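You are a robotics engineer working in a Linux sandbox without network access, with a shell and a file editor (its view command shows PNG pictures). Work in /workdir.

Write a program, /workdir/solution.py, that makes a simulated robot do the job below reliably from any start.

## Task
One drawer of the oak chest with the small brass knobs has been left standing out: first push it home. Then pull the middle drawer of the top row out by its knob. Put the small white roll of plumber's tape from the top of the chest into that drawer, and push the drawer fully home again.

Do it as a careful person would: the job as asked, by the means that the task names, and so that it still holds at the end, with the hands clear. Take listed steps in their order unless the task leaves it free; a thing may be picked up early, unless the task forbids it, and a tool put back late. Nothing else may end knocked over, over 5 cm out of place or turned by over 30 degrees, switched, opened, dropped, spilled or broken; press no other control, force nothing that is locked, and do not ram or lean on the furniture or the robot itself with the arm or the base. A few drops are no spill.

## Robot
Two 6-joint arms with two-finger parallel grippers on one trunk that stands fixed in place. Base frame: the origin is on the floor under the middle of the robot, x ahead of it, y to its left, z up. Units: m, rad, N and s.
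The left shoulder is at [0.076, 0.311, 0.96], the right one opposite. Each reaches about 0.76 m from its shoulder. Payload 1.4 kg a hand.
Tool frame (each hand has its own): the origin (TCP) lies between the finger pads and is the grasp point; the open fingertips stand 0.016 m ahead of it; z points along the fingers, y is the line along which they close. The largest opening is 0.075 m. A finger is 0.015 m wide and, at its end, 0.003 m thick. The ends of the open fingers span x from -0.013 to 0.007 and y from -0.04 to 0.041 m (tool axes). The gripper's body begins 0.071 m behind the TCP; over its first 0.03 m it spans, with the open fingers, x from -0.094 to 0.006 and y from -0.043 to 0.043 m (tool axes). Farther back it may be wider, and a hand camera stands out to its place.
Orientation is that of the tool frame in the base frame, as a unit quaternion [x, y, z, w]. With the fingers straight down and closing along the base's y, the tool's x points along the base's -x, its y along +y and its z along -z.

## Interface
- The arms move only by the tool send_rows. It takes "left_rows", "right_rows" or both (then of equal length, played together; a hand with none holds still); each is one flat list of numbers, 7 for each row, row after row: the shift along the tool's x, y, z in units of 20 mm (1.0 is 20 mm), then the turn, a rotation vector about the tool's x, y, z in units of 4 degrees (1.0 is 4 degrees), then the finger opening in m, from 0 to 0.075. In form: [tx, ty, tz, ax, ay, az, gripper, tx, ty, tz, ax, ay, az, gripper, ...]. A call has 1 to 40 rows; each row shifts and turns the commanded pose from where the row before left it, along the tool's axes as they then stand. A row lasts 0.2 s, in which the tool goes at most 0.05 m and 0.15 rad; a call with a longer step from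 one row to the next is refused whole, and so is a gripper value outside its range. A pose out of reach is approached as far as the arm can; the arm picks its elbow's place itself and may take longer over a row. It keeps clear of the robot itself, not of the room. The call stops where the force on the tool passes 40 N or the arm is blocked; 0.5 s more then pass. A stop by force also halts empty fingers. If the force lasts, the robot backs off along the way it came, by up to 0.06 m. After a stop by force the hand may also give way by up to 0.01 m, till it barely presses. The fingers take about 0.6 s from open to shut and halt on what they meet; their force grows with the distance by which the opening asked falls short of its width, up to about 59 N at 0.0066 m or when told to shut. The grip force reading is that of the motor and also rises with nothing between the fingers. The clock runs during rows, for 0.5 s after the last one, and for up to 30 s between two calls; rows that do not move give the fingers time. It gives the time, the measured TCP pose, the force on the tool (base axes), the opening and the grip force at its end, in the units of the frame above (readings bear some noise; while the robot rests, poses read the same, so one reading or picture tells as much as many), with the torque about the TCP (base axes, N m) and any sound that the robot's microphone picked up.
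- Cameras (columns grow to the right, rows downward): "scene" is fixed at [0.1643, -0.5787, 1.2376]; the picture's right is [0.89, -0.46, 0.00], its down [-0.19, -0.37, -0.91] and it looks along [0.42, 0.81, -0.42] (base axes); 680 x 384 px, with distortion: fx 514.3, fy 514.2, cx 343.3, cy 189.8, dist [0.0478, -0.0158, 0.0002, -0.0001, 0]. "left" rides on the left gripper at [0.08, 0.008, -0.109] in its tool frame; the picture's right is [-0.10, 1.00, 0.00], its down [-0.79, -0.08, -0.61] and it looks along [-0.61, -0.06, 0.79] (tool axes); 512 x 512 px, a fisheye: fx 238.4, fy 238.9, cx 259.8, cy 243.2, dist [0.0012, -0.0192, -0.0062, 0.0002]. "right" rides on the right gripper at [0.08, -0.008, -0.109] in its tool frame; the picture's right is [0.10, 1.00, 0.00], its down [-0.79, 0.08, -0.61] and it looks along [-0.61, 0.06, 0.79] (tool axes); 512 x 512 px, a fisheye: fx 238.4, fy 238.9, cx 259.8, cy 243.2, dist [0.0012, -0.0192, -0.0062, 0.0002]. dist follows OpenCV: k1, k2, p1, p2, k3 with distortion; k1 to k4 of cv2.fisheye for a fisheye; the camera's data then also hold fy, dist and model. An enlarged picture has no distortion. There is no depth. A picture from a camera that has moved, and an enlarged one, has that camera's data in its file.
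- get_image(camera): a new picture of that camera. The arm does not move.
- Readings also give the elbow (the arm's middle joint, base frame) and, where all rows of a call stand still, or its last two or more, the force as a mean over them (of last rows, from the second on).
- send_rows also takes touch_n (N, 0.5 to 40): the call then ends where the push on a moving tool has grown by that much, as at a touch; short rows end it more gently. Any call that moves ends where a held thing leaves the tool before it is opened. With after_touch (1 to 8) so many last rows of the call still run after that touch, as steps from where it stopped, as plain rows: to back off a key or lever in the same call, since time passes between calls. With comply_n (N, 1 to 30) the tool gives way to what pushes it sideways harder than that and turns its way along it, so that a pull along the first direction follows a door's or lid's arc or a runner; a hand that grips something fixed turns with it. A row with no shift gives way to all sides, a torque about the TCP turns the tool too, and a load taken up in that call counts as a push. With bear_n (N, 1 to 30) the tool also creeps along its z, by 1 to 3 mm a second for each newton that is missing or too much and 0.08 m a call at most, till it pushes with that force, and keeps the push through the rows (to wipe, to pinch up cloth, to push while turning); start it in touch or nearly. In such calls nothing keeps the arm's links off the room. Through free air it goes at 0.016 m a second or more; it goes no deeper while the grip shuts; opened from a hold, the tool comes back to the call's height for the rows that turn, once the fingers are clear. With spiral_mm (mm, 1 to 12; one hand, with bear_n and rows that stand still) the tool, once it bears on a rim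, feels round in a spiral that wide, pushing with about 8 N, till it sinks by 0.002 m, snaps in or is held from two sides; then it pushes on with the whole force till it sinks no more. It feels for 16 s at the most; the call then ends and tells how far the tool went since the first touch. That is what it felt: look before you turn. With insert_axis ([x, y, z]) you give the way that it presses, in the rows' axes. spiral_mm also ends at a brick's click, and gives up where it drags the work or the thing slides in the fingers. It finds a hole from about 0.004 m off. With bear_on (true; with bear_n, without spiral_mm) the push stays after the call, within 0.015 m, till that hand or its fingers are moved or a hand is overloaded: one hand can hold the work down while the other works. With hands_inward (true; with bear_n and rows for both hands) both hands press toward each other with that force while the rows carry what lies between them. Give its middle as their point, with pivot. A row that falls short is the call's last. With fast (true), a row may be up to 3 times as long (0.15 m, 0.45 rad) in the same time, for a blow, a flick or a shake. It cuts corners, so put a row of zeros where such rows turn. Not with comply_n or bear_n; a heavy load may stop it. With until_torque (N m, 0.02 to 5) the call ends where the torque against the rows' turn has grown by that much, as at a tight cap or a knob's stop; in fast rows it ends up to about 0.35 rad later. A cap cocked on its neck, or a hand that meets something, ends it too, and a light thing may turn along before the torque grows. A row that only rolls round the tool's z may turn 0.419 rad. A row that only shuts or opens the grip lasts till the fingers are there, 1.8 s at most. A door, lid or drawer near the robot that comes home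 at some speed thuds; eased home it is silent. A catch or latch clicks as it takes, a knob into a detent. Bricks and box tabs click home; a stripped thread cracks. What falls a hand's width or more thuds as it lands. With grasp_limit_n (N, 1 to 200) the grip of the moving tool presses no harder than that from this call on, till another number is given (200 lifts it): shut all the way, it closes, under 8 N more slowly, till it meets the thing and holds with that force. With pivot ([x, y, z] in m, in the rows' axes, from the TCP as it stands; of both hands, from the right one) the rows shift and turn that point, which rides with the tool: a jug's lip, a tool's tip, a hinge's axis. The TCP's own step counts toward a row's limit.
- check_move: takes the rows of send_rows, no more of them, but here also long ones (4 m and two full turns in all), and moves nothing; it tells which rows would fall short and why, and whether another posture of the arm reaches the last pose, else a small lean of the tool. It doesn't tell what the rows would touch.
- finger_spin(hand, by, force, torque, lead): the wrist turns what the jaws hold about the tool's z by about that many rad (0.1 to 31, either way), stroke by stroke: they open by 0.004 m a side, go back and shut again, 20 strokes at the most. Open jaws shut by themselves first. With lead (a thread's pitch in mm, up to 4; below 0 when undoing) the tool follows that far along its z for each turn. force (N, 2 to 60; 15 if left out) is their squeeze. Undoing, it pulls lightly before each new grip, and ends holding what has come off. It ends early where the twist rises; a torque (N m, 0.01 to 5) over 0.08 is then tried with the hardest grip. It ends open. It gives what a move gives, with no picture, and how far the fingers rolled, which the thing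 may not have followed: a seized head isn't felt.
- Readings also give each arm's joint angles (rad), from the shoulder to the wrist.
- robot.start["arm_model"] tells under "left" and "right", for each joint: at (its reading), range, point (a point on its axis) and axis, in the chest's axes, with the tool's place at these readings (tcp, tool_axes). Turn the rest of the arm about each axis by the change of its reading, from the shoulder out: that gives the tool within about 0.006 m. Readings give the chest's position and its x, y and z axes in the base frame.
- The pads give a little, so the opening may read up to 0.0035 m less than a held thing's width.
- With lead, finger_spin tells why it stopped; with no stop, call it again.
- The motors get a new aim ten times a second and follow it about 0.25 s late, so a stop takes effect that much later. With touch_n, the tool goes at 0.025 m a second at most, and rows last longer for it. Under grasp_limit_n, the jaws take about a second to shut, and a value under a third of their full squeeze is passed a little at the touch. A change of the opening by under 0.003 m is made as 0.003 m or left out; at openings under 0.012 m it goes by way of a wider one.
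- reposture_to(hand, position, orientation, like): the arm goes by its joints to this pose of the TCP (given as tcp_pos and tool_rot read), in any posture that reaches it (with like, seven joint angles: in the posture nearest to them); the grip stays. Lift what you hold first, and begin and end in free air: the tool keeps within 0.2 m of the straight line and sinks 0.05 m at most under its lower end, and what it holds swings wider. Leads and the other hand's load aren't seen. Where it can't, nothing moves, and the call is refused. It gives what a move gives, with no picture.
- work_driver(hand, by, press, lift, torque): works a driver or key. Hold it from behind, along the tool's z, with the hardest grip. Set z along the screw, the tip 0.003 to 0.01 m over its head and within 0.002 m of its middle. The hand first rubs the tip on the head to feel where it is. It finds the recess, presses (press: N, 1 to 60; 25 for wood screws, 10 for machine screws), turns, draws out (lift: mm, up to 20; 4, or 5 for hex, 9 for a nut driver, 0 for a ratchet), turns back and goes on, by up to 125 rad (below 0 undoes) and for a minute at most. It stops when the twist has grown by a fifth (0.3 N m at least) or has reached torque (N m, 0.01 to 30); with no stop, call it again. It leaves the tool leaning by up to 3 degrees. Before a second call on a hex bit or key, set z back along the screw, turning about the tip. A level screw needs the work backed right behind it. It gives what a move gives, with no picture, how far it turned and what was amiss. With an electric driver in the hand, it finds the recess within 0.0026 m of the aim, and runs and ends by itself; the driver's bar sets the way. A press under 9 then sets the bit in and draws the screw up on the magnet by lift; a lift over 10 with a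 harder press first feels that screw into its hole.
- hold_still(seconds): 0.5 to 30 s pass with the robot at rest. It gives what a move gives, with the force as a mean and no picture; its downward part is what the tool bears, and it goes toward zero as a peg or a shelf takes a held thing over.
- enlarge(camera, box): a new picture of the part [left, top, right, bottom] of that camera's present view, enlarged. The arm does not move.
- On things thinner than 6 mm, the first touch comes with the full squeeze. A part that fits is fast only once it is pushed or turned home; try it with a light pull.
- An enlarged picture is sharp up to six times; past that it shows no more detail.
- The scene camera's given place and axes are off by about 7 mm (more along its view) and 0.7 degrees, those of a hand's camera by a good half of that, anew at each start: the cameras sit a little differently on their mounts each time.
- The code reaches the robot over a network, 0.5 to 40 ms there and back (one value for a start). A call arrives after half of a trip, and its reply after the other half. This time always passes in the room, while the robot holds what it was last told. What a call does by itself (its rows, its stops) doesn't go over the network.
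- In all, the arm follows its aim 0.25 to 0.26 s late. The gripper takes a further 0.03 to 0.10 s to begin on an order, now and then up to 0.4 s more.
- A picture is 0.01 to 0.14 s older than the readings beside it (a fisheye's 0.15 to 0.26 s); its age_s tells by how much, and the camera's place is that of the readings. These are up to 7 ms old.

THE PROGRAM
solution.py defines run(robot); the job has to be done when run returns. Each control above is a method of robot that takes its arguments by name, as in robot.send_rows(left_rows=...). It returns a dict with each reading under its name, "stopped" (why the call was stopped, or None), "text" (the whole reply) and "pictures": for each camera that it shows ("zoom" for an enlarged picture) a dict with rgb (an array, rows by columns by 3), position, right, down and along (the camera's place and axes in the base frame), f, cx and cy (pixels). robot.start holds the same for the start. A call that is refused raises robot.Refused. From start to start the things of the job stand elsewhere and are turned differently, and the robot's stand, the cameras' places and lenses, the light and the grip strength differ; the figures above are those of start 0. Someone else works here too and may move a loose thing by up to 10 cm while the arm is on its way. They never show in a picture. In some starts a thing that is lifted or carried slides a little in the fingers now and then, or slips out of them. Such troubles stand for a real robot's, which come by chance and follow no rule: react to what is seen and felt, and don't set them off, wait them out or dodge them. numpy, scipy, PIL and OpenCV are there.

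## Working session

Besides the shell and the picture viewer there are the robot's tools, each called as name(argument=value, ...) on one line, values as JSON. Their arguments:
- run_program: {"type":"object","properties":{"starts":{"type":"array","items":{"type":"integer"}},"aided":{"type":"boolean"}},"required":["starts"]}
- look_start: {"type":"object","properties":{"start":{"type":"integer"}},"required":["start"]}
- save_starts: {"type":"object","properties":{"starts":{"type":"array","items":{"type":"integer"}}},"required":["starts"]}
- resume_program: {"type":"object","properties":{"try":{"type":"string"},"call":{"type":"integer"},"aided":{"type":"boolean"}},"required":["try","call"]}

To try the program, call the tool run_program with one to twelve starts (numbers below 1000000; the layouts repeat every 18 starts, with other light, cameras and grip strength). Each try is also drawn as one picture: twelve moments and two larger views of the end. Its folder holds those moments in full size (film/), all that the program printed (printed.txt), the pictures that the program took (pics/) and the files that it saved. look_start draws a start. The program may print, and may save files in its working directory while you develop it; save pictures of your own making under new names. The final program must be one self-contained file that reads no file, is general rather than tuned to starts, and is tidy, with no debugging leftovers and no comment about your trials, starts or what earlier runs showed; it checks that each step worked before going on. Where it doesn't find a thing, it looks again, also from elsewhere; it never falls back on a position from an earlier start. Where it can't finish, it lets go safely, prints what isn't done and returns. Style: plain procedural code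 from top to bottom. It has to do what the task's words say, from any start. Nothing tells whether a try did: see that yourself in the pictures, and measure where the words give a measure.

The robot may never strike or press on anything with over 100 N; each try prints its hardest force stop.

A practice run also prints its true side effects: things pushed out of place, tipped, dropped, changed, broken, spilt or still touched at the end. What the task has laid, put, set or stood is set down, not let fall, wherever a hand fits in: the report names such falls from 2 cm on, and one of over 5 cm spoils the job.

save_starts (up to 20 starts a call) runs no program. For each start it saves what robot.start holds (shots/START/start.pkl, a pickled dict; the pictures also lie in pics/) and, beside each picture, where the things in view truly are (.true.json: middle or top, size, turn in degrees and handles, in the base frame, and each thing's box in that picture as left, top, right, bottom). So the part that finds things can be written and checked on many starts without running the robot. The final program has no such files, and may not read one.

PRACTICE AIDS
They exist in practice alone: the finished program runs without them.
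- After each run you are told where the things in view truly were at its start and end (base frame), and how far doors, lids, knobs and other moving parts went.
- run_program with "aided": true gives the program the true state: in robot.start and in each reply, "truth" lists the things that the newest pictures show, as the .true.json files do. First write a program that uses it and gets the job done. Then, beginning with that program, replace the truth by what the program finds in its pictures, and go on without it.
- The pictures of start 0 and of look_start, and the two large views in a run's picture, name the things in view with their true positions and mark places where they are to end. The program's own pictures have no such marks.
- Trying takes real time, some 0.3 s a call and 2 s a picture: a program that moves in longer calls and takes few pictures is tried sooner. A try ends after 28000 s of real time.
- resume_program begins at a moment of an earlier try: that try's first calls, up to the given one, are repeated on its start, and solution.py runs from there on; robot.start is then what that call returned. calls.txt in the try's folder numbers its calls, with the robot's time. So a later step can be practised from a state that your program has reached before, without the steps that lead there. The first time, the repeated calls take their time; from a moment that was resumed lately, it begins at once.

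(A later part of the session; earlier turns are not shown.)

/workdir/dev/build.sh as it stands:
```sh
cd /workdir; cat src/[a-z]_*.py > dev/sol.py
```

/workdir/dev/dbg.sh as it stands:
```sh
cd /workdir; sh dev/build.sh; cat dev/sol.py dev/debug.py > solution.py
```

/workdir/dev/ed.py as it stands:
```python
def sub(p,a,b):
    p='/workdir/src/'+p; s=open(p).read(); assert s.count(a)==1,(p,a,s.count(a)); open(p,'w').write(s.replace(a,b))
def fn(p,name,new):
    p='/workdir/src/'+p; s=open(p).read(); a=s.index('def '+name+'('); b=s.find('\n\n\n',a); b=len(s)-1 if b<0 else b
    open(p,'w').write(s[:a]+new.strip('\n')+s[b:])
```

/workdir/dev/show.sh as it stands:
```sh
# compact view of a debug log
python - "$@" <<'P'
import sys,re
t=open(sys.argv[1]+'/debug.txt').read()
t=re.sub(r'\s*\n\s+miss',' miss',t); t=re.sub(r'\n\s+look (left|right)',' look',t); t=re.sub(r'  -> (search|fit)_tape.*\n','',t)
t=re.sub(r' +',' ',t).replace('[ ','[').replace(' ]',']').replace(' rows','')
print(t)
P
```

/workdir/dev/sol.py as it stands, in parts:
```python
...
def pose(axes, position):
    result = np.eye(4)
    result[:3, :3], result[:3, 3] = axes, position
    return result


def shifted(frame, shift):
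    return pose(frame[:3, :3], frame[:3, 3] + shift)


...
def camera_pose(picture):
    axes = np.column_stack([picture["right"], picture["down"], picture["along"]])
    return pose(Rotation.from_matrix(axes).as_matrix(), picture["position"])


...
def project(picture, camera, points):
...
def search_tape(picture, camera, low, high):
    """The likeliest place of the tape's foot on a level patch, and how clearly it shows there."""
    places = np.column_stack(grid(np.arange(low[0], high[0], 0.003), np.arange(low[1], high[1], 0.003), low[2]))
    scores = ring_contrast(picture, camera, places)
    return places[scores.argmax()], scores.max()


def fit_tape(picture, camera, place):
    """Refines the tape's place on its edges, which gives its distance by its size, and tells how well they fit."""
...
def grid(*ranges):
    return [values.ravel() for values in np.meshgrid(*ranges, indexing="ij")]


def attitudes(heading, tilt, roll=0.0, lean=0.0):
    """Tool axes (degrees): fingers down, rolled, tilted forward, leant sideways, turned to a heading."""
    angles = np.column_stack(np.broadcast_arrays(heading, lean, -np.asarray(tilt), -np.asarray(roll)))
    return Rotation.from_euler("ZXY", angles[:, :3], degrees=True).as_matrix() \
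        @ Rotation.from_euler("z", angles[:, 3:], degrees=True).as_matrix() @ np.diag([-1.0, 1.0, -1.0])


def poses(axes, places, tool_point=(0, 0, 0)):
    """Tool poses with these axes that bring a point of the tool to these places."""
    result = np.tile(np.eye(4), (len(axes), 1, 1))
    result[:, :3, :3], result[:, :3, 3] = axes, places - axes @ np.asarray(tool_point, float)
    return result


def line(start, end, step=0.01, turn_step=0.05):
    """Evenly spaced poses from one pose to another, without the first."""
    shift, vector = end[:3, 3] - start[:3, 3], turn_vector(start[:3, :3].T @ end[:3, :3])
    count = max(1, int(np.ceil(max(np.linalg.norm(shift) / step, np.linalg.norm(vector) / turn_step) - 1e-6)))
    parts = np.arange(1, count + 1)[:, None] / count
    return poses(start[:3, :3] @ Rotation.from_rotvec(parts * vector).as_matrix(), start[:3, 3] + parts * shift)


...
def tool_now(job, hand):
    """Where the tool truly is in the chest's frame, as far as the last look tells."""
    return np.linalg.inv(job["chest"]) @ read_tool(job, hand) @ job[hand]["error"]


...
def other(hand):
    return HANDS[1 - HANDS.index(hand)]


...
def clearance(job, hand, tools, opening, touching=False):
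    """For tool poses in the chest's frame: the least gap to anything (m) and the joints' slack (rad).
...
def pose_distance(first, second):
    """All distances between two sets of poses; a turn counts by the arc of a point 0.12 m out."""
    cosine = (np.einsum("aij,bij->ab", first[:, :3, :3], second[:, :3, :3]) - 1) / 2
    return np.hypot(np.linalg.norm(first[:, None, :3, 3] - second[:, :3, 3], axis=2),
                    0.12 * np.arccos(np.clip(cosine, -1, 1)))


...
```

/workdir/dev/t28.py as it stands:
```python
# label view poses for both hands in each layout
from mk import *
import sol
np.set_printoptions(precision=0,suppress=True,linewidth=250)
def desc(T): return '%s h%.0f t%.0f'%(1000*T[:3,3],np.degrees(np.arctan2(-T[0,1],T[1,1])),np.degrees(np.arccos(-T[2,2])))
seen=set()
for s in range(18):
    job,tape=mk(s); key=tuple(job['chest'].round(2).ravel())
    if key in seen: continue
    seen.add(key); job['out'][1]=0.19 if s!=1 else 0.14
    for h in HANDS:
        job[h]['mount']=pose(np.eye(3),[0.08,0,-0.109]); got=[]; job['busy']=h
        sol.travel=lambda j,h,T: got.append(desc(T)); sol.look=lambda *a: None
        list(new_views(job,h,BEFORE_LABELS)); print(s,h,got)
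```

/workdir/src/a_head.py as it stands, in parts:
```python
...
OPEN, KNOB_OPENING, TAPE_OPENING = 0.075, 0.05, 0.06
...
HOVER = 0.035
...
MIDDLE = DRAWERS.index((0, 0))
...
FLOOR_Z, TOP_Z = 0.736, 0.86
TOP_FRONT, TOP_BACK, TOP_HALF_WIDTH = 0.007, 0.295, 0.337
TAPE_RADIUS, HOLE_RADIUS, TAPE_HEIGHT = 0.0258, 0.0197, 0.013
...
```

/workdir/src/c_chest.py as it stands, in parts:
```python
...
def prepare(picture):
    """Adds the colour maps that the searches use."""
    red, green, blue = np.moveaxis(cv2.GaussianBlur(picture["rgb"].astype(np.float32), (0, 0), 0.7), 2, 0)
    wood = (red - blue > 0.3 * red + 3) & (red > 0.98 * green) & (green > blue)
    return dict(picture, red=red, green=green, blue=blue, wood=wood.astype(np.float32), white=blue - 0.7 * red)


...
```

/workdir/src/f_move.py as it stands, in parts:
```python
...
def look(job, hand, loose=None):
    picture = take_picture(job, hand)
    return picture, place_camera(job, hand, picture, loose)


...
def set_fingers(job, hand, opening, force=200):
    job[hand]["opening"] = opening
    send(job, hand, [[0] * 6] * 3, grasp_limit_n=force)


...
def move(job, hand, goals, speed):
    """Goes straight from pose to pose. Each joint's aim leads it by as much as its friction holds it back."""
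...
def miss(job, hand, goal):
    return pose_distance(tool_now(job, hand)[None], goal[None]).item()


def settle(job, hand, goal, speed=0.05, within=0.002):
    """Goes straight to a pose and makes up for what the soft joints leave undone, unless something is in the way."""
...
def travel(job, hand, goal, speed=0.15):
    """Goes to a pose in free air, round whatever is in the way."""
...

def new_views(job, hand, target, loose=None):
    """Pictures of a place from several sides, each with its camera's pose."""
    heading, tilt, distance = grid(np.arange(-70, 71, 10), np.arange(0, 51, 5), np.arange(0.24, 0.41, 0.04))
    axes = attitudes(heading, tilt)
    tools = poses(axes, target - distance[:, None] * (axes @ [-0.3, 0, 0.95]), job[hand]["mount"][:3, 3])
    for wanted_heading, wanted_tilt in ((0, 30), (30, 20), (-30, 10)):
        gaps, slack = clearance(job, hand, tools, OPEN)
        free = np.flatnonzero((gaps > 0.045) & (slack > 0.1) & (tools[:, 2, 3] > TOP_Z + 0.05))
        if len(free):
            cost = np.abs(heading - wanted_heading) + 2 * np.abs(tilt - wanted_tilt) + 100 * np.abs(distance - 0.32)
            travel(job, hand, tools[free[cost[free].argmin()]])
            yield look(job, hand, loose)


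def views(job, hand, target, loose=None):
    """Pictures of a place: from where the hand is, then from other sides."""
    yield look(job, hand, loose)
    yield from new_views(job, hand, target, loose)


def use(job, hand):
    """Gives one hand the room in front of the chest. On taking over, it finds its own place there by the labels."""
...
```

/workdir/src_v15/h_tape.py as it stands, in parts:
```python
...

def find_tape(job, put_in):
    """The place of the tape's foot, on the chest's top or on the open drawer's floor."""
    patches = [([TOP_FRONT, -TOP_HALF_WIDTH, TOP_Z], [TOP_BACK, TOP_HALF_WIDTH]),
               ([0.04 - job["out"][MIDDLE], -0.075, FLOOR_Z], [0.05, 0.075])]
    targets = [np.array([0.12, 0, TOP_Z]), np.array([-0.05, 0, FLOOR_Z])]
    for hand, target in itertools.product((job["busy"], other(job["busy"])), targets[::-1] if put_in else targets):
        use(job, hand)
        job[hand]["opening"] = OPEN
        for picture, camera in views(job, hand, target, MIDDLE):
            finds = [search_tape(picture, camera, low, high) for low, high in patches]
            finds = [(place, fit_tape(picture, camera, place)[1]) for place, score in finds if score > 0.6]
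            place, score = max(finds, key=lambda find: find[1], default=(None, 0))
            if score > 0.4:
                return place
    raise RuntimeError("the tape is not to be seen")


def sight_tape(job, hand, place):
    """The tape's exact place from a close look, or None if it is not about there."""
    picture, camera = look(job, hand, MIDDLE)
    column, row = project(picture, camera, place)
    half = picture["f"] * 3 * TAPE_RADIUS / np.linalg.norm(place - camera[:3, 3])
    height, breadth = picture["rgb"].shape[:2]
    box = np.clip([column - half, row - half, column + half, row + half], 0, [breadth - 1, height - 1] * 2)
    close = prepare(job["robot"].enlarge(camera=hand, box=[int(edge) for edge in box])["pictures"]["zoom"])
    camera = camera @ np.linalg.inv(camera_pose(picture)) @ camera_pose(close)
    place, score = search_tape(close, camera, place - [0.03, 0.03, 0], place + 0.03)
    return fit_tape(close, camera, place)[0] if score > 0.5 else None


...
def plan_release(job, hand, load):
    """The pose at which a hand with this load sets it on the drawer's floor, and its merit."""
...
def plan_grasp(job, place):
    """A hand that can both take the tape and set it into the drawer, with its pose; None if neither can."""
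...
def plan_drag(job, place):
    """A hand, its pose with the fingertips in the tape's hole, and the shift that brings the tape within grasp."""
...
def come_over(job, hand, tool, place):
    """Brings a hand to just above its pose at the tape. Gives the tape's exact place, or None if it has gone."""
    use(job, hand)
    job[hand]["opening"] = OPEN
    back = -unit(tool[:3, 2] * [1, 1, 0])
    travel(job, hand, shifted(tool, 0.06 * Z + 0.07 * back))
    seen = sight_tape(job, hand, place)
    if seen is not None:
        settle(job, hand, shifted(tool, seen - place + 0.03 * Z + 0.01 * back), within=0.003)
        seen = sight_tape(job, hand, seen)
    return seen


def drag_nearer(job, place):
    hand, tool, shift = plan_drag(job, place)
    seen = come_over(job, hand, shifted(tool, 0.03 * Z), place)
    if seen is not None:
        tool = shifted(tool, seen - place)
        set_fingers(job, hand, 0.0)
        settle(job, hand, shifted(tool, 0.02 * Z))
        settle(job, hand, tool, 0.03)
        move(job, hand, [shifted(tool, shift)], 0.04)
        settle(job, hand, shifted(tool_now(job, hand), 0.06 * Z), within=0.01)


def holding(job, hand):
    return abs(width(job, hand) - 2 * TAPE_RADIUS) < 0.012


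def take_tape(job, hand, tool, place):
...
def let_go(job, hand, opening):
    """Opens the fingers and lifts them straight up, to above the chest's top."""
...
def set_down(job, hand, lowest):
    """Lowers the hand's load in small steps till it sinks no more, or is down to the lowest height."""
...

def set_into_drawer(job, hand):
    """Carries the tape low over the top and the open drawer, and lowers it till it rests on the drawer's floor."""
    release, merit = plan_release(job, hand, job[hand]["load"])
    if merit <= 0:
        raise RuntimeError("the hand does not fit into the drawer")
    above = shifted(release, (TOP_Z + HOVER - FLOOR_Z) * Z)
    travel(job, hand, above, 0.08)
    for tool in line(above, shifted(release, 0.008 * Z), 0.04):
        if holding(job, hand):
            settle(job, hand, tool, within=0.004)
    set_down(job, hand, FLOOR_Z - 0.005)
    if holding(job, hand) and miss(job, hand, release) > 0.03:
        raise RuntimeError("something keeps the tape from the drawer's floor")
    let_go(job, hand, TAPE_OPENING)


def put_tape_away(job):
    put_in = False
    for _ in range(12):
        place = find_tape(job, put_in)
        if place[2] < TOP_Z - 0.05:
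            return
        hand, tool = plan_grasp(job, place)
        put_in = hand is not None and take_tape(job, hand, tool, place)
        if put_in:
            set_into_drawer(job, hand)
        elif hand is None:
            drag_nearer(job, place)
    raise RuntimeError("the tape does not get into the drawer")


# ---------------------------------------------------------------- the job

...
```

View /tmp/m.png

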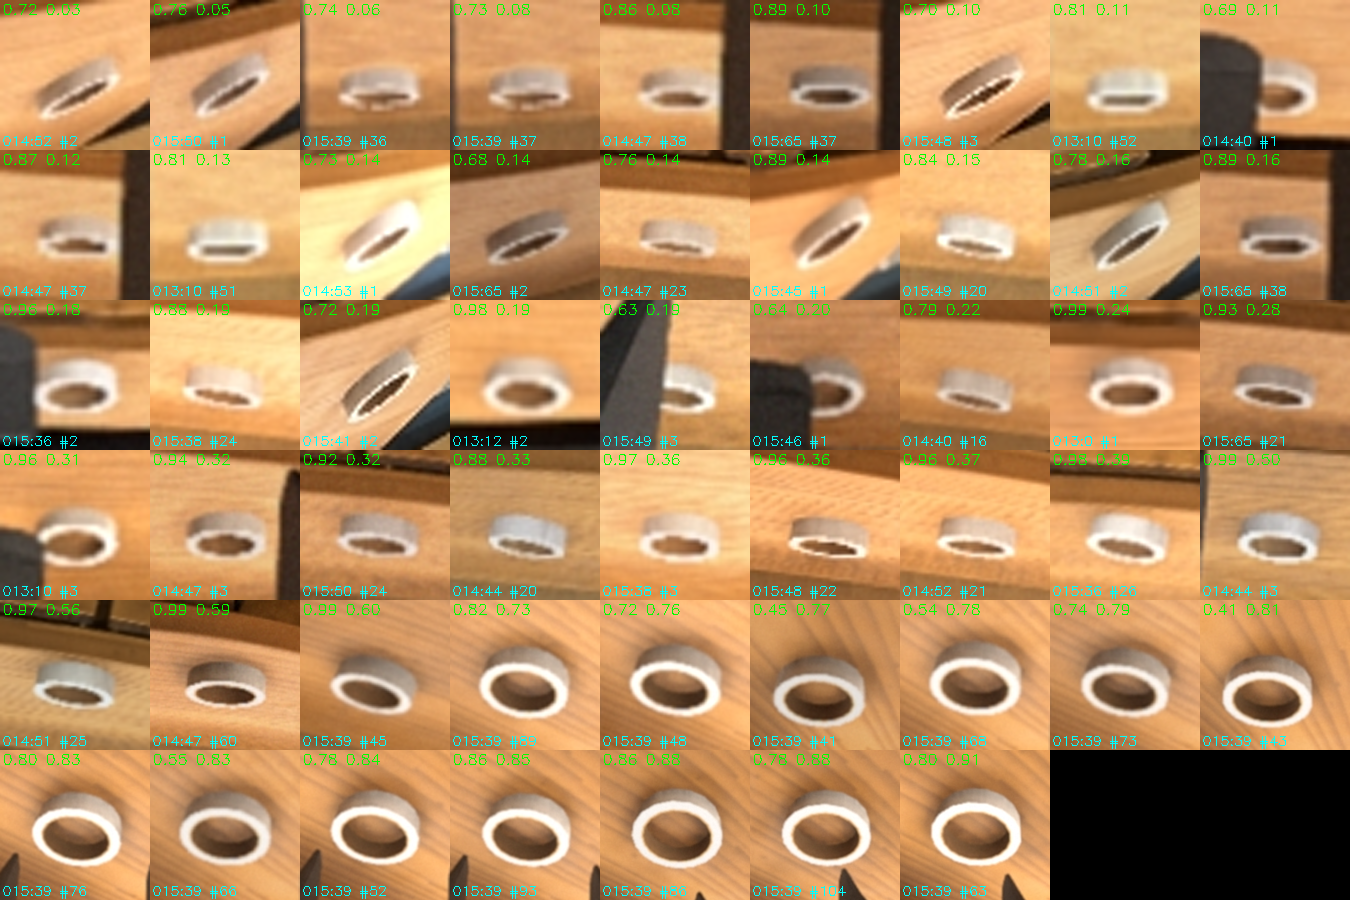

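```bash
cd /workdir/dev; cat > e1.py <<'E'
from ed import *
fn('h_tape.py','find_tape','''
def look_closely(job, hand, picture, camera, place):
    """The tape's exact place from an enlarged part of the present view, or None if it is not about there."""
    column, row = project(picture, camera, place)
    half = picture["f"] * 3 * TAPE_RADIUS / np.linalg.norm(place - camera[:3, 3])
    height, breadth = picture["rgb"].shape[:2]
    box = np.clip([column - half, row - half, column + half, row + half], 0, [breadth - 1, height - 1] * 2)
    close = prepare(job["robot"].enlarge(camera=hand, box=[int(edge) for edge in box])["pictures"]["zoom"])
    camera = camera @ np.linalg.inv(camera_pose(picture)) @ camera_pose(close)
    place, _ = search_tape(close, camera, place - [0.03, 0.03, 0], place + 0.03)
    place, score = fit_tape(close, camera, place)
    return place if score > 0.5 else None
''')
fn('h_tape.py','sight_tape','''
def find_tape(job, put_in):
    """The place of the tape's foot, on the chest's top or on the open drawer's floor; None if no view shows it."""
    patches = [([TOP_FRONT, -TOP_HALF_WIDTH, TOP_Z], [TOP_BACK, TOP_HALF_WIDTH]),
               ([0.04 - job["out"][MIDDLE], -0.075, FLOOR_Z], [0.05, 0.075])]
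    targets = [np.array([0.12, 0, TOP_Z]), np.array([-0.05, 0, FLOOR_Z])]
    for hand, target in itertools.product((job["busy"], other(job["busy"])), targets[::-1] if put_in else targets):
        use(job, hand)
        job[hand]["opening"] = OPEN
        for picture, camera in views(job, hand, target, MIDDLE):
            for low, high in patches:
                place, score = search_tape(picture, camera, low, high)
                place = look_closely(job, hand, picture, camera, place) if score > 0.5 else None
                if place is not None:
                    return np.array([*place[:2], low[2]])
    return None
''')
sub('h_tape.py','''    seen = sight_tape(job, hand, place)
''','''    seen = look_closely(job, hand, *look(job, hand, MIDDLE), place)
''')
sub('h_tape.py','''        seen = sight_tape(job, hand, seen)
''','''        seen = look_closely(job, hand, *look(job, hand, MIDDLE), seen)
''')
fn('h_tape.py','drag_nearer','''
def drag_nearer(job, place):
    """Slides the tape along the top by its hole. The arm sags less as it draws in, so the way slopes down."""
    hand, tool, shift = plan_drag(job, place)
    seen = come_over(job, hand, shifted(tool, 0.03 * Z), place)
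    if seen is not None:
        tool = shifted(tool, seen - place)
        lower = shifted(tool, -(max(seen[2] - TOP_Z, 0) + 0.002) * Z)
        set_fingers(job, hand, 0.0)
        settle(job, hand, shifted(tool, 0.02 * Z))
        settle(job, hand, tool, 0.03)
        move(job, hand, [shifted(lower, 0.5 * shift), shifted(lower, shift)], 0.04)
        settle(job, hand, shifted(tool_now(job, hand), 0.06 * Z), within=0.01)
''')
fn('h_tape.py','set_into_drawer','''
def set_into_drawer(job, hand):
    """Carries the tape low over the chest and lowers it to the drawer's floor. Tells whether it was held till there."""
    release, merit = plan_release(job, hand, job[hand]["load"])
    if merit <= 0:
        raise RuntimeError("the hand does not fit into the drawer")
    above = shifted(release, (TOP_Z + HOVER - FLOOR_Z) * Z)
    travel(job, hand, above, 0.08)
    for tool in line(above, shifted(release, 0.008 * Z), 0.04):
        if holding(job, hand):
            settle(job, hand, tool, within=0.004)
    set_down(job, hand, FLOOR_Z - 0.005)
    kept = holding(job, hand)
    if kept and miss(job, hand, release) > 0.03:
        raise RuntimeError("something keeps the tape from the drawer's floor")
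    let_go(job, hand, TAPE_OPENING)
    return kept
''')
fn('h_tape.py','put_tape_away','''
def put_tape_away(job):
    """Goes on till the tape is seen in the drawer, or was felt to rest on its floor and shows nowhere else."""
    put_in = False
    for _ in range(12):
        place = find_tape(job, put_in)
        if place is None and not put_in:
            raise RuntimeError("the tape is not to be seen")
        if place is None or place[2] == FLOOR_Z:
            return
        hand, tool = plan_grasp(job, place)
        if hand is None:
            drag_nearer(job, place)
        put_in = hand is not None and take_tape(job, hand, tool, place) and set_into_drawer(job, hand)
    raise RuntimeError("the tape does not get into the drawer")
''')
fn('f_move.py','new_views','''
def new_views(job, hand, target, loose=None):
    """Pictures of a place from several sides, each with its camera's pose."""
    heading, tilt, distance = grid(np.arange(-80, 81, 10), np.arange(0, 61, 5), np.arange(0.2, 0.43, 0.03))
    axes = attitudes(heading, tilt)
    tools = poses(axes, target - distance[:, None] * (axes @ [-0.3, 0, 0.95]), job[hand]["mount"][:3, 3])
    untried = tools[:, 2, 3] > TOP_Z + 0.05
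    for wanted_heading, wanted_tilt in ((0, 30), (30, 20), (-30, 10)):
        gaps, slack = clearance(job, hand, tools, OPEN)
        free = np.flatnonzero(untried & (gaps > 0.045) & (slack > 0.1))
        if len(free):
            cost = np.abs(heading - wanted_heading) + 2 * np.abs(tilt - wanted_tilt) + 300 * np.abs(distance - 0.32)
            tool = tools[free[cost[free].argmin()]]
            untried &= pose_distance(tools, tool[None])[:, 0] > 0.05
            travel(job, hand, tool)
            yield look(job, hand, loose)
''')
E
python e1.py; sed -i 's/sight_tape/look_closely/' debug.py; sh build.sh; python t28.py; python t16.py
```

```text
0 left ['[-211.    0.  967.] h-0 t30', '[-246.  -26.  975.] h10 t35', '[-184.   48.  976.] h-30 t25']
0 right ['[-211.    0.  967.] h-0 t30', '[-171.  -41.  984.] h30 t20', '[-208.   62.  957.] h-30 t35']
1 left ['[-211.    0.  967.] h-0 t30', '[-125.   -9.  913.] h20 t20', '[-157.   33.  990.] h-30 t15']
1 right ['[-211.    0.  967.] h-0 t30', '[-171.  -41.  984.] h30 t20', '[-143.   25.  995.] h-30 t10']
2 left ['[-211.    0.  967.] h-0 t30', '[-229.  -47.  945.] h20 t40', '[-171.   41.  984.] h-30 t20']
2 right ['[-211.    0.  967.] h-0 t30', '[-171.  -41.  984.] h30 t20', '[-177.   28.  984.] h-20 t20']
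3 left ['[-211.    0.  967.] h-0 t30', '[-171.  -41.  984.] h30 t20', '[-131.   18.  969.] h-30 t10']
3 right ['[-162. -108.  957.] h60 t35', '[-119. -110.  967.] h80 t30', '[-139.  -67.  920.] h60 t35']
5 left ['[-211.    0.  967.] h-0 t30', '[-164.    0.  960.] h-0 t20', '[-157.   33.  990.] h-30 t15']
5 right ['[-211.    0.  967.] h-0 t30', '[-171.  -41.  984.] h30 t20', '[-119.   11.  942.] h-30 t10']
7 left ['[-211.    0.  967.] h-0 t30', '[-171.  -41.  984.] h30 t20', '[-143.   25.  995.] h-30 t10']
7 right ['[-325.  -40.  974.] h10 t45', '[-263.  -94.  977.] h30 t40', '[-300.  -73.  993.] h20 t40']
10 left ['[-211.    0.  967.] h-0 t30', '[-123.  -14.  913.] h30 t20', '[-157.   33.  990.] h-30 t15']
10 right ['[-211.    0.  967.] h-0 t30', '[-171.  -41.  984.] h30 t20', '[-131.   18.  969.] h-30 t10']
12 left ['[-211.    0.  967.] h-0 t30', '[-172.  -26.  954.] h20 t25', '[-171.   41.  984.] h-30 t20']
12 right ['[-211.    0.  967.] h-0 t30', '[-171.  -41.  984.] h30 t20', '[-172.   26.  954.] h-20 t25']
 0 push l h-0 t70 yz0 (19,0.51) | pull l h-0 t60 yz0 0.190 (24,0.23) | drag r h-90 t44 yz44 (21,0.19) [0.037 0.01 ]+[ 0.014 -0.12 ] | grasp r h10 t50 yz0 (21,0.23) | rel h70 t36 yz-10 (19,0.36) 0.64 | push r h-0 t70 yz0 (19,0.37) 2s
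 1 push r h45 t70 yz-0 (17,0.29) | pull r h20 t61 yz-15 0.091 (22,0.50) | pull r h170 t45 yz45 0.150 (6,0.12) | grasp l h-10 t28 yz0 (21,0.26) | rel h0 t36 yz10 (10,0.43) 0.34 | push l h-45 t40 yz0 (10,0.57) 3s
 2 push l h-0 t70 yz0 (19,0.41) | pull l h-0 t60 yz0 0.190 (24,0.41) | drag r h-80 t52 yz52 (21,0.21) [0.117 0.019]+[-0.072 -0.128] | grasp r h-0 t40 yz0 (21,0.26) | rel h80 t36 yz-10 (21,0.50) 0.81 | push r h-0 t70 yz0 (19,0.29) 3s
 3 push l h-0 t70 yz0 (19,0.29) | pull l h-0 t60 yz0 0.190 (24,0.79) | grasp r h60 t36 yz0 (21,0.25) | rel h100 t41 yz-10 (16,0.32) 0.62 | push l h-0 t70 yz0 (19,0.25) 2s
 4 push l h-0 t70 yz0 (19,0.41) | pull l h-0 t60 yz0 0.190 (24,0.41) | drag r h-100 t42 yz40 (21,0.20) [ 0.116 -0.07 ]+[-0.075 -0.034] | grasp r h10 t38 yz0 (21,0.25) | rel h80 t36 yz-10 (21,0.50) 0.82 | push r h-0 t70 yz0 (19,0.29) 3s
 5 push l h-0 t70 yz0 (19,0.33) | pull l h-0 t60 yz0 0.182 (24,0.53) | grasp l h-10 t36 yz0 (21,0.25) | rel h-80 t36 yz10 (21,0.48) 0.82 | push l h-0 t60 yz0 (19,0.33) 2s
 6 push l h-0 t70 yz0 (19,0.33) | pull l h-0 t60 yz0 0.182 (24,0.53) | drag r h120 t58 yz-58 (15,0.18) [ 0.211 -0.037]+[-0.155 -0.067] | grasp r h-0 t32 yz0 (21,0.26) | rel h80 t36 yz-10 (21,0.62) 0.81 | push r h-0 t60 yz0 (19,0.38) 4s
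 7 push l h-30 t60 yz0 (16,0.24) | pull l h-0 t60 yz0 0.190 (24,0.65) | grasp l h-20 t48 yz0 (17,0.22) | rel h-90 t35 yz-0 (21,0.70) 0.77 | push l h-0 t60 yz0 (19,0.26) 2s
 8 push l h-0 t70 yz0 (19,0.41) | pull l h-0 t60 yz0 0.190 (24,0.41) | drag r h-90 t44 yz44 (21,0.23) [ 0.103 -0.03 ]+[-0.059 -0.078] | grasp r h10 t38 yz0 (21,0.24) | rel h80 t36 yz-10 (21,0.50) 0.82 | push r h-0 t70 yz0 (19,0.29) 3s
 9 push l h-0 t70 yz0 (19,0.33) | pull l h-0 t60 yz0 0.182 (24,0.53) | grasp l h-0 t32 yz0 (21,0.24) | rel h-80 t36 yz10 (21,0.48) 0.81 | push l h-0 t60 yz0 (19,0.33) 3s
10 push l h-0 t60 yz0 (19,0.42) | pull l h-20 t61 yz15 0.140 (22,0.68) | pull l h-180 t31 yz-30 0.190 (19,0.05) | grasp r h-0 t46 yz0 (21,0.25) | rel h90 t35 yz0 (20,0.63) 0.81 | push l h-45 t70 yz0 (17,0.42) 2s
11 push l h-0 t70 yz0 (19,0.51) | pull l h-0 t60 yz0 0.190 (24,0.23) | drag r h-90 t66 yz66 (10,0.10) [0.09  0.079]+[-0.042 -0.189] | grasp r h10 t50 yz0 (21,0.24) | rel h70 t36 yz-10 (19,0.36) 0.64 | push r h-0 t70 yz0 (19,0.37) 2s
12 push l h-0 t70 yz0 (19,0.28) | pull l h-0 t60 yz0 0.190 (24,0.52) | drag l h-129 t40 yz38 (21,0.19) [0.11  0.131]+[-0.069  0.022] | grasp l h-10 t38 yz-0 (21,0.25) | rel h-80 t36 yz10 (21,0.43) 0.82 | push l h-0 t70 yz0 (19,0.29) 2s
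13 push l h-0 t70 yz0 (19,0.41) | pull l h-0 t60 yz0 0.190 (24,0.41) | drag r h-90 t52 yz52 (21,0.22) [ 0.148 -0.078]+[-0.108 -0.024] | grasp r h10 t38 yz0 (21,0.25) | rel h80 t36 yz-10 (21,0.50) 0.82 | push r h-0 t70 yz0 (19,0.29) 3s
14 push l h-0 t70 yz0 (19,0.41) | pull l h-0 t60 yz0 0.190 (24,0.41) | grasp l h-10 t46 yz0 (21,0.25) | rel h-70 t36 yz10 (19,0.37) 0.68 | push l h-0 t70 yz0 (19,0.24) 2s
15 push l h-0 t70 yz0 (19,0.28) | pull l h-0 t60 yz0 0.190 (24,0.52) | grasp l h-10 t40 yz-0 (21,0.24) | rel h-80 t36 yz10 (21,0.43) 0.81 | push l h-0 t70 yz0 (19,0.29) 2s
16 push l h-0 t70 yz0 (19,0.28) | pull l h-0 t60 yz0 0.190 (24,0.52) | grasp l h-10 t50 yz0 (21,0.18) | rel h-80 t36 yz10 (21,0.40) 0.69 | push l h-0 t70 yz0 (19,0.29) 2s
17 push l h-0 t70 yz0 (19,0.33) | pull l h-0 t60 yz0 0.182 (24,0.53) | grasp l h-20 t34 yz-0 (21,0.25) | rel h-80 t36 yz10 (21,0.48) 0.82 | push l h-0 t60 yz0 (19,0.33) 2s
```

```bash
cd /workdir; sh dev/dbg.sh; python -c "import solution"
```

```text
(no output)
```

run_program(starts=[39,42,48,55])

```text
start 39: the program ran to its end; ended at 176 s after 108 calls; force stops 0; side effects: none; picture: runs/016_start39/film.png
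truly, at the start (base frame, m): elbows drawer middle [0.676, 0.268, 0.765], slid to 0.12 (shut 0.0, open 0.2); couplings drawer middle [0.607, 0.029, 0.765], slid to 0.0 (shut 0.0, open 0.2); thread tape middle [0.608, -0.075, 0.866], turned 139.0 degrees; pipe caps drawer middle [0.454, -0.124, 0.765], slid to 0.0 (shut 0.0, open 0.2); brackets drawer middle [0.454, -0.124, 0.655], slid to 0.0 (shut 0.0, open 0.2); wax tin middle [0.697, -0.442, 0.915], turned 45.0 degrees; line drawer middle [0.454, -0.124, 0.545], slid to 0.0 (shut 0.0, open 0.2); copper elbow middle [0.612, 0.268, 0.744], turned -129.0 degrees
truly, at the end (base frame, m): elbows drawer middle [0.761, 0.183, 0.765], slid to -0.0 (shut 0.0, open 0.2); couplings drawer middle [0.607, 0.029, 0.765], slid to -0.0 (shut 0.0, open 0.2); thread tape middle [0.606, 0.018, 0.742], turned 174.0 degrees; pipe caps drawer middle [0.454, -0.124, 0.765], slid to 0.0 (shut 0.0, open 0.2)
truly, parts that move: elbows drawer slides from 0 (shut) to 200 (open) mm: 120 at the start, -0 to 120 on the way, -0 at the end; couplings drawer slides from 0 (shut) to 200 (open) mm: 0 at the start, 0 to 191.2 on the way, -0 at the end; pipe caps drawer slides from 0 (shut) to 200 (open) mm: 0 at the start, 0 to 0 on the way, 0 at the end; brackets drawer slides from 0 (shut) to 200 (open) mm: 0 at the start, 0 to 0 on the way, 0 at the end; line drawer slides from 0 (shut) to 200 (open) mm: 0 at the start, 0 to 0 on the way, 0 at the end; knobs drawer slides from 0 (shut) to 200 (open) mm: 0 at the start, 0 to 0 on the way, 0 at the end; hinges drawer slides from 0 (shut) to 200 (open) mm: 0 at the start, 0 to 0 on the way, 0 at the end; bobbers drawer slides from 0 (shut) to 200 (open) mm: 0 at the start, 0 to 0 on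 the way, 0 at the end

start 42: the program ran to its end; ended at 175 s after 109 calls; force stops 0; side effects: none; picture: runs/016_start42/film.png
truly, at the start (base frame, m): elbows drawer middle [0.539, 0.167, 0.765], slid to 0.12 (shut 0.0, open 0.2); couplings drawer middle [0.659, -0.05, 0.765], slid to 0.0 (shut 0.0, open 0.2); thread tape middle [0.766, -0.087, 0.866], turned -177.0 degrees
truly, at the end (base frame, m): elbows drawer middle [0.659, 0.167, 0.765], slid to -0.0 (shut 0.0, open 0.2); couplings drawer middle [0.659, -0.05, 0.765], slid to -0.0 (shut 0.0, open 0.2); thread tape middle [0.671, -0.069, 0.742], turned -75.0 degrees
truly, parts that move: elbows drawer slides from 0 (shut) to 200 (open) mm: 120 at the start, -0 to 120 on the way, -0 at the end; couplings drawer slides from 0 (shut) to 200 (open) mm: 0 at the start, 0 to 191.9 on the way, -0 at the end; pipe caps drawer slides from 0 (shut) to 200 (open) mm: 0 at the start, 0 to 0 on the way, 0 at the end; knobs drawer slides from 0 (shut) to 200 (open) mm: 0 at the start, 0 to 0 on the way, 0 at the end; hinges drawer slides from 0 (shut) to 200 (open) mm: 0 at the start, 0 to 0 on the way, 0 at the end; bobbers drawer slides from 0 (shut) to 200 (open) mm: 0 at the start, 0 to 0 on the way, 0 at the end; sinkers drawer slides from 0 (shut) to 200 (open) mm: 0 at the start, 0 to 0 on the way, 0 at the end; corks drawer slides from 0 (shut) to 200 (open) mm: 0 at the start, 0 to 0 on the way, 0 at the end

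start 48: the program ran to its end; ended at 188 s after 114 calls; force stops 0; side effects: none; picture: runs/016_start48/film.png
truly, at the start (base frame, m): elbows drawer middle [0.589, 0.217, 0.765], slid to 0.12 (shut 0.0, open 0.2); couplings drawer middle [0.709, 0.0, 0.765], slid to 0.0 (shut 0.0, open 0.2); thread tape middle [0.715, 0.131, 0.866], turned -45.0 degrees; pipe caps drawer middle [0.709, -0.217, 0.765], slid to 0.0 (shut 0.0, open 0.2); brackets drawer middle [0.709, -0.217, 0.655], slid to 0.0 (shut 0.0, open 0.2)
truly, at the end (base frame, m): elbows drawer middle [0.709, 0.217, 0.765], slid to -0.0 (shut 0.0, open 0.2); couplings drawer middle [0.709, 0.0, 0.765], slid to -0.0 (shut 0.0, open 0.2); thread tape middle [0.731, 0.019, 0.742], turned -104.0 degrees
truly, parts that move: elbows drawer slides from 0 (shut) to 200 (open) mm: 120 at the start, -0 to 120 on the way, -0 at the end; couplings drawer slides from 0 (shut) to 200 (open) mm: 0 at the start, 0 to 188.4 on the way, -0 at the end; pipe caps drawer slides from 0 (shut) to 200 (open) mm: 0 at the start, 0 to 0 on the way, 0 at the end; brackets drawer slides from 0 (shut) to 200 (open) mm: 0 at the start, 0 to 0 on the way, 0 at the end; knobs drawer slides from 0 (shut) to 200 (open) mm: 0 at the start, 0 to 0 on the way, 0 at the end; hinges drawer slides from 0 (shut) to 200 (open) mm: 0 at the start, 0 to 0 on the way, 0 at the end; bobbers drawer slides from 0 (shut) to 200 (open) mm: 0 at the start, 0 to 0 on the way, 0 at the end; sinkers drawer slides from 0 (shut) to 200 (open) mm: 0 at the start, 0 to 0 on the way, 0 at the end

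start 55: the program ran to its end; ended at 199 s after 110 calls; force stops 0; side effects: none; picture: runs/016_start55/film.png
truly, at the start (base frame, m): elbows drawer middle [0.439, 0.117, 0.765], slid to 0.12 (shut 0.0, open 0.2); couplings drawer middle [0.559, -0.1, 0.765], slid to 0.0 (shut 0.0, open 0.2); thread tape middle [0.558, 0.065, 0.866], turned 154.0 degrees; copper elbow middle [0.389, 0.181, 0.744], turned -83.0 degrees; copper elbow middle [0.395, 0.124, 0.744], turned -98.0 degrees; copper elbow middle [0.393, 0.072, 0.744], turned -84.0 degrees; copper elbow middle [0.467, 0.181, 0.744], turned -105.0 degrees; copper elbow middle [0.467, 0.122, 0.744], turned -95.0 degrees; pipe caps drawer middle [0.559, -0.317, 0.765], slid to 0.0 (shut 0.0, open 0.2)
truly, at the end (base frame, m): elbows drawer middle [0.559, 0.117, 0.765], slid to -0.0 (shut 0.0, open 0.2); couplings drawer middle [0.559, -0.1, 0.765], slid to -0.0 (shut 0.0, open 0.2); thread tape middle [0.556, -0.098, 0.742], turned 152.0 degrees; pipe caps drawer middle [0.559, -0.317, 0.765], slid to 0.0 (shut 0.0, open 0.2)
truly, parts that move: elbows drawer slides from 0 (shut) to 200 (open) mm: 120 at the start, -0 to 120 on the way, -0 at the end; couplings drawer slides from 0 (shut) to 200 (open) mm: 0 at the start, 0 to 140.3 on the way, -0 at the end; pipe caps drawer slides from 0 (shut) to 200 (open) mm: 0 at the start, 0 to 0 on the way, 0 at the end; knobs drawer slides from 0 (shut) to 200 (open) mm: 0 at the start, 0 to 0 on the way, 0 at the end; hinges drawer slides from 0 (shut) to 200 (open) mm: 0 at the start, 0 to 0 on the way, 0 at the end; bobbers drawer slides from 0 (shut) to 200 (open) mm: 0 at the start, 0 to 0 on the way, 0 at the end;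 sinkers drawer slides from 0 (shut) to 200 (open) mm: 0 at the start, 0 to 0 on the way, 0 at the end; corks drawer slides from 0 (shut) to 200 (open) mm: 0 at the start, 0 to 0 on the way, 0 at the end
```

```bash
cd /workdir; cat > dev/brief.sh <<'E'
for d in "$@"; do echo "#### $d"; cat $d/printed.txt; sh /workdir/dev/show.sh $d | grep -E "^==|->|look|heard" | grep -v "== travel\|plan_release\|plan_push" | sed -e 's/<[^>]*>//g' -e 's/miss.*//' | cut -c1-110; done
E
sh dev/brief.sh runs/016_start39 runs/016_start42 runs/016_start48 runs/016_start55
```

```text
#### runs/016_start39
 #4 get_image look labels 15 used [-2. 2.3 -1.7 0.8 0. 0.3]
 #5 get_image look labels 15 used [-0.4 -0. 0.3 0. 0. 0.1]
 -> find_open_drawer 0
== push_home 0
 #7 get_image look labels 11 used [1.7 -4.4 0.9 -0.4 -0.2 -0.2]
 #20 get_image look labels 7 used [-0.6 -0.9 -1.8 -0.2 0.2 0.]
 -> measure_drawer 0.0000
== pull_out 
 -> plan_pull left  0.1900
 #22 get_image look labels 10 used [-1.8 2.2 -0.7 0.4 0.4 0.]
 #28 get_image look labels 7 used [-1.5 1.8 -1.2 0.3 0.4 0.1]
 #36 get_image look labels 17 used [2.9 -1. 2. -0. -0.5 0.1]
 -> measure_drawer 0.1927
== put_tape_away 
 #37 get_image look labels 18 used [0.2 -0. 0.1 -0. -0. 0.]
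 #40 get_image look labels 4 used [-0.6 0.6 -1.1 0.2 0.2 0.]
 -> look_closely [179.6 -72.1 859.3]
 -> find_tape [179.6 -72.1 860.]
 -> plan_grasp right 
== take_tape right  [179.6 -72.1 860.]
 #44 get_image look labels 0 UNUSED [0. 0. 0. 0. 0. 0.]
 #46 get_image look labels 7 used [31.5 -6.2 -7.6 -6.1 -2.2 0.2]
 #49 get_image look labels 0 UNUSED [0. 0. 0. 0. 0. 0.]
 -> look_closely [191.2 -83.8 867.6]
 #52 get_image look labels 0 UNUSED [0. 0. 0. 0. 0. 0.]
 -> take_tape False
 #54 get_image look labels 0 UNUSED [0. 0. 0. 0. 0. 0.]
 -> look_closely [149.8 -44.2 866.6]
 -> find_tape [149.8 -44.2 860.]
 -> plan_grasp right 
== take_tape right  [149.8 -44.2 860.]
 #57 get_image look labels 0 UNUSED [0. 0. 0. 0. 0. 0.]
 -> look_closely [136.9 -45.4 869.4]
 #61 get_image look labels 0 UNUSED [0. 0. 0. 0. 0. 0.]
 -> look_closely [148.2 -38.2 869.3]
 -> take_tape True
== set_into_drawer right
== let_go right 0.0600
 -> set_into_drawer True
 #84 get_image look labels 0 UNUSED [0. 0. 0. 0. 0. 0.]
 -> look_closely [-62.1 6.3 746.8]
 -> find_tape [-62.1 6.3 736.]
== push_home 1
 #90 get_image look labels 9 used [-0.3 -0.4 -0. 0.1 -0.1 -0.]
 #93 get_image look labels 11 used [1.1 -0.5 1.1 -0.1 -0.4 -0.]
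 #106 get_image look labels 10 used [-0.3 -1. -0.6 -0.1 0.1 0.]
 -> measure_drawer 0.0000
#### runs/016_start42
 #2 get_image look labels 15 used [-0.6 -0.2 -1.2 0.8 0.4 0.1]
 #3 get_image look labels 15 used [0. -0.1 0. 0. 0. 0.]
 -> find_open_drawer 0
== push_home 0
 #5 get_image look labels 10 used [-1.8 -3.7 -2.5 -0.3 0.2 0.3]
 #13 22.5 r 7  w0.0 F[-16. -7.5 5.9] ['heard: thud'] 
 #17 get_image look labels 5 used [-1. -1. -2.7 -0.3 0.3 0.2]
 -> measure_drawer 0.0000
== pull_out 
 -> plan_pull right  0.1900
 #20 get_image look labels 9 used [-1.8 -1. 0.3 0. 0.4 0.1]
 #24 get_image look labels 7 used [-1.7 1.2 -0.1 -0. 0.3 0.3]
 #31 get_image look labels 10 used [-0.5 -0.4 0.7 0. 0. 0.2]
 -> measure_drawer 0.1921
== put_tape_away 
 #32 get_image look labels 10 used [-0. -0.1 0.1 0. 0. 0.]
 #37 get_image look labels 3 used [-0.2 -0.3 -1. 0. 0.2 -0.1]
 -> look_closely [211.7 -36.3 859.4]
 -> find_tape [211.7 -36.3 860.]
 -> plan_grasp None None
== drag_nearer [211.7 -36.3 860.]
 -> plan_drag right  [-155.8 -67.7 0.]
 #41 get_image look labels 0 UNUSED [0. 0. 0. 0. 0. 0.]
 -> look_closely [215. -34.6 862.6]
 #44 get_image look labels 0 UNUSED [0. 0. 0. 0. 0. 0.]
 -> look_closely [216.8 -45.6 864.4]
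 #53 get_image look labels 0 UNUSED [0. 0. 0. 0. 0. 0.]
 -> look_closely [72.6 -113.3 861.1]
 -> find_tape [72.6 -113.3 860.]
 -> plan_grasp right 
== take_tape right  [72.6 -113.3 860.]
 #57 get_image look labels 3 used [-0.1 -0.5 -0.2 0.1 0.1 -0.]
 -> look_closely [70.4 -112. 858.8]
 #60 get_image look labels 1 used [-0.3 0.9 -1.2 0.1 0.1 0.1]
 -> look_closely [70.8 -112.9 857.8]
 -> take_tape True
== set_into_drawer right
== let_go right 0.0600
 -> set_into_drawer True
 #87 get_image look labels 0 UNUSED [0. 0. 0. 0. 0. 0.]
 -> look_closely [-72.9 -17.1 737.5]
 -> find_tape [-72.9 -17.1 736.]
== push_home 1
 #91 get_image look labels 8 used [-0.1 -0.2 0.7 0.1 -0. 0.1]
 #104 get_image look labels 8 used [0. -0.6 -0. 0. 0.1 0.]
 #107 get_image look labels 18 used [0.3 0.3 0.1 0.2 -0.1 0.1]
 -> measure_drawer 0.0000
#### runs/016_start48
 #5 get_image look labels 15 used [4.1 -4.9 -1.7 -1.4 0.2 -0.3]
 #6 get_image look labels 15 used [-0. 0.1 -0.1 -0.1 -0. -0.]
 -> find_open_drawer 0
== push_home 0
 #9 get_image look labels 7 used [4. -1.5 -4. -1. 0. -0.1]
 #21 get_image look labels 4 used [1.3 -2.7 -2.3 -0.4 0.2 -0.1]
 #25 get_image look labels 8 used [-2.2 -0.4 -1.2 -0.2 0.2 0.]
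 -> measure_drawer 0.0000
== pull_out 
 -> plan_pull right  0.1900
 #28 get_image look labels 10 used [0. 1. 1.5 -0. -0.1 0.1]
 #31 get_image look labels 5 used [0. 0.5 1.2 0. 0.1 0.1]
 #38 get_image look labels 9 used [1. -0.1 0.2 -0.1 -0.1 -0.1]
 -> measure_drawer 0.1888
== put_tape_away 
 #39 get_image look labels 9 used [0.1 0. 0. -0. -0. -0.]
 #41 get_image look labels 4 used [-3.6 -2. -5.2 -0.6 0.8 0.]
 -> look_closely [108. 127.5 845.8]
 -> find_tape [108. 127.5 860.]
 -> plan_grasp None None
== drag_nearer [108. 127.5 860.]
 -> plan_drag left  [-52.8 -3.1 0.]
 #47 get_image look labels 10 used [-16.7 -11.1 -0.6 -0.2 -1.2 0.1]
 #50 get_image look labels 0 UNUSED [0. 0. 0. 0. 0. 0.]
 -> look_closely [120. 135.8 863.8]
 #54 get_image look labels 0 UNUSED [0. 0. 0. 0. 0. 0.]
 -> look_closely [113.9 142.8 870.8]
 #66 get_image look labels 0 UNUSED [0. 0. 0. 0. 0. 0.]
 -> look_closely [76.7 136.3 862.5]
 -> find_tape [76.7 136.3 860.]
 -> plan_grasp left 
== take_tape left  [76.7 136.3 860.]
 #70 get_image look labels 3 used [-4.3 -4.3 -0.3 -0.1 0. -0.1]
 -> look_closely [68.6 133.8 858.1]
 #73 get_image look labels 0 UNUSED [0. 0. 0. 0. 0. 0.]
 -> look_closely [69.1 137. 861.5]
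 -> take_tape True
== set_into_drawer left
== let_go left 0.0600
 -> set_into_drawer True
 #96 get_image look labels 1 used [-1.9 -0.6 -1.4 0.2 0.2 -0.]
 -> look_closely [-59.3 19.5 735.6]
 -> find_tape [-59.3 19.5 736.]
== push_home 1
 #100 get_image look labels 8 used [-1.5 1.3 2.4 0.4 -0.5 -0.1]
 #108 175.8 l 7  w0.0 F[-10.4 5.1 3.6] ['heard: thud'] 
 #112 get_image look labels 7 used [-0.5 2.5 -0.9 0.5 -0.1 0.1]
 -> measure_drawer 0.0000
#### runs/016_start55
 #3 get_image look labels 15 used [-1.2 -3.3 -3.4 -0.3 -0. 0.3]
 #4 get_image look labels 15 used [-0. -0.1 -0.1 -0. -0. 0.]
 -> find_open_drawer 0
== push_home 0
 #7 get_image look labels 2 used [-1.6 -0.3 -2.8 -0.3 0.5 0.5]
 #19 get_image look labels 3 used [0.3 -1.5 -1. -0.2 0.2 0.3]
 -> measure_drawer 0.0000
== pull_out 
 -> plan_pull right  0.0909
 #21 get_image look labels 10 used [1. 1.9 2.1 0.2 0. 0.6]
 #26 get_image look labels 6 used [-0.3 1. 1.2 0.1 0. 0.4]
 #33 get_image look labels 8 used [0.7 -0.7 0.1 -0.1 -0.1 0.1]
 -> measure_drawer 0.0920
 -> plan_pull right  0.1431
 #36 get_image look labels 0 UNUSED [0. 0. 0. 0. 0. 0.]
 #39 get_image look labels 1 used [-2.2 0.6 -0. 0.1 0. -0.7]
 #49 get_image look labels 0 UNUSED [0. 0. 0. 0. 0. 0.]
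 #52 get_image look labels 12 used [0.8 -0.3 -0.5 -0.1 -0.2 -0.]
 -> measure_drawer 0.1394
 -> plan_pull right  0.1482
== put_tape_away 
 #53 get_image look labels 13 used [0.1 -0. -0.1 -0. -0. -0.]
 #56 get_image look labels 4 used [-1.4 1.9 0.8 0.3 -0. 0.]
 -> look_closely [105.6 165. 858.7]
 -> find_tape [105.6 165. 860.]
 -> plan_grasp left 
== take_tape left  [105.6 165. 860.]
 #60 get_image look labels 16 used [4.7 5.8 -6.9 3.5 -0.6 -1.8]
 #63 get_image look labels 5 used [-1.4 -4.8 4.1 -0.9 0.1 -0.3]
 -> look_closely [104.5 165.9 859.4]
 #66 get_image look labels 0 UNUSED [0. 0. 0. 0. 0. 0.]
 -> look_closely [105.7 167.4 856.7]
 -> take_tape True
== set_into_drawer left
== let_go left 0.0600
 -> set_into_drawer True
 #86 get_image look labels 4 used [1.1 0.8 -1.3 0.3 -0.1 -0.]
 -> look_closely [-39.3 2. 736.9]
 -> find_tape [-39.3 2. 736.]
== push_home 1
 #91 get_image look labels 16 used [0.3 -0.3 0.1 -0. 0. 0.]
 #94 get_image look labels 4 used [-0.8 -0.2 0.2 -0.1 0. 0.2]
 #103 184.9 r 8  w0.0 F[-11. -2.1 0.5] ['heard: thud'] 
 #108 get_image look labels 5 used [-0.2 -1.3 -0. -0. 0.1 0.]
 -> measure_drawer 0.0000
```

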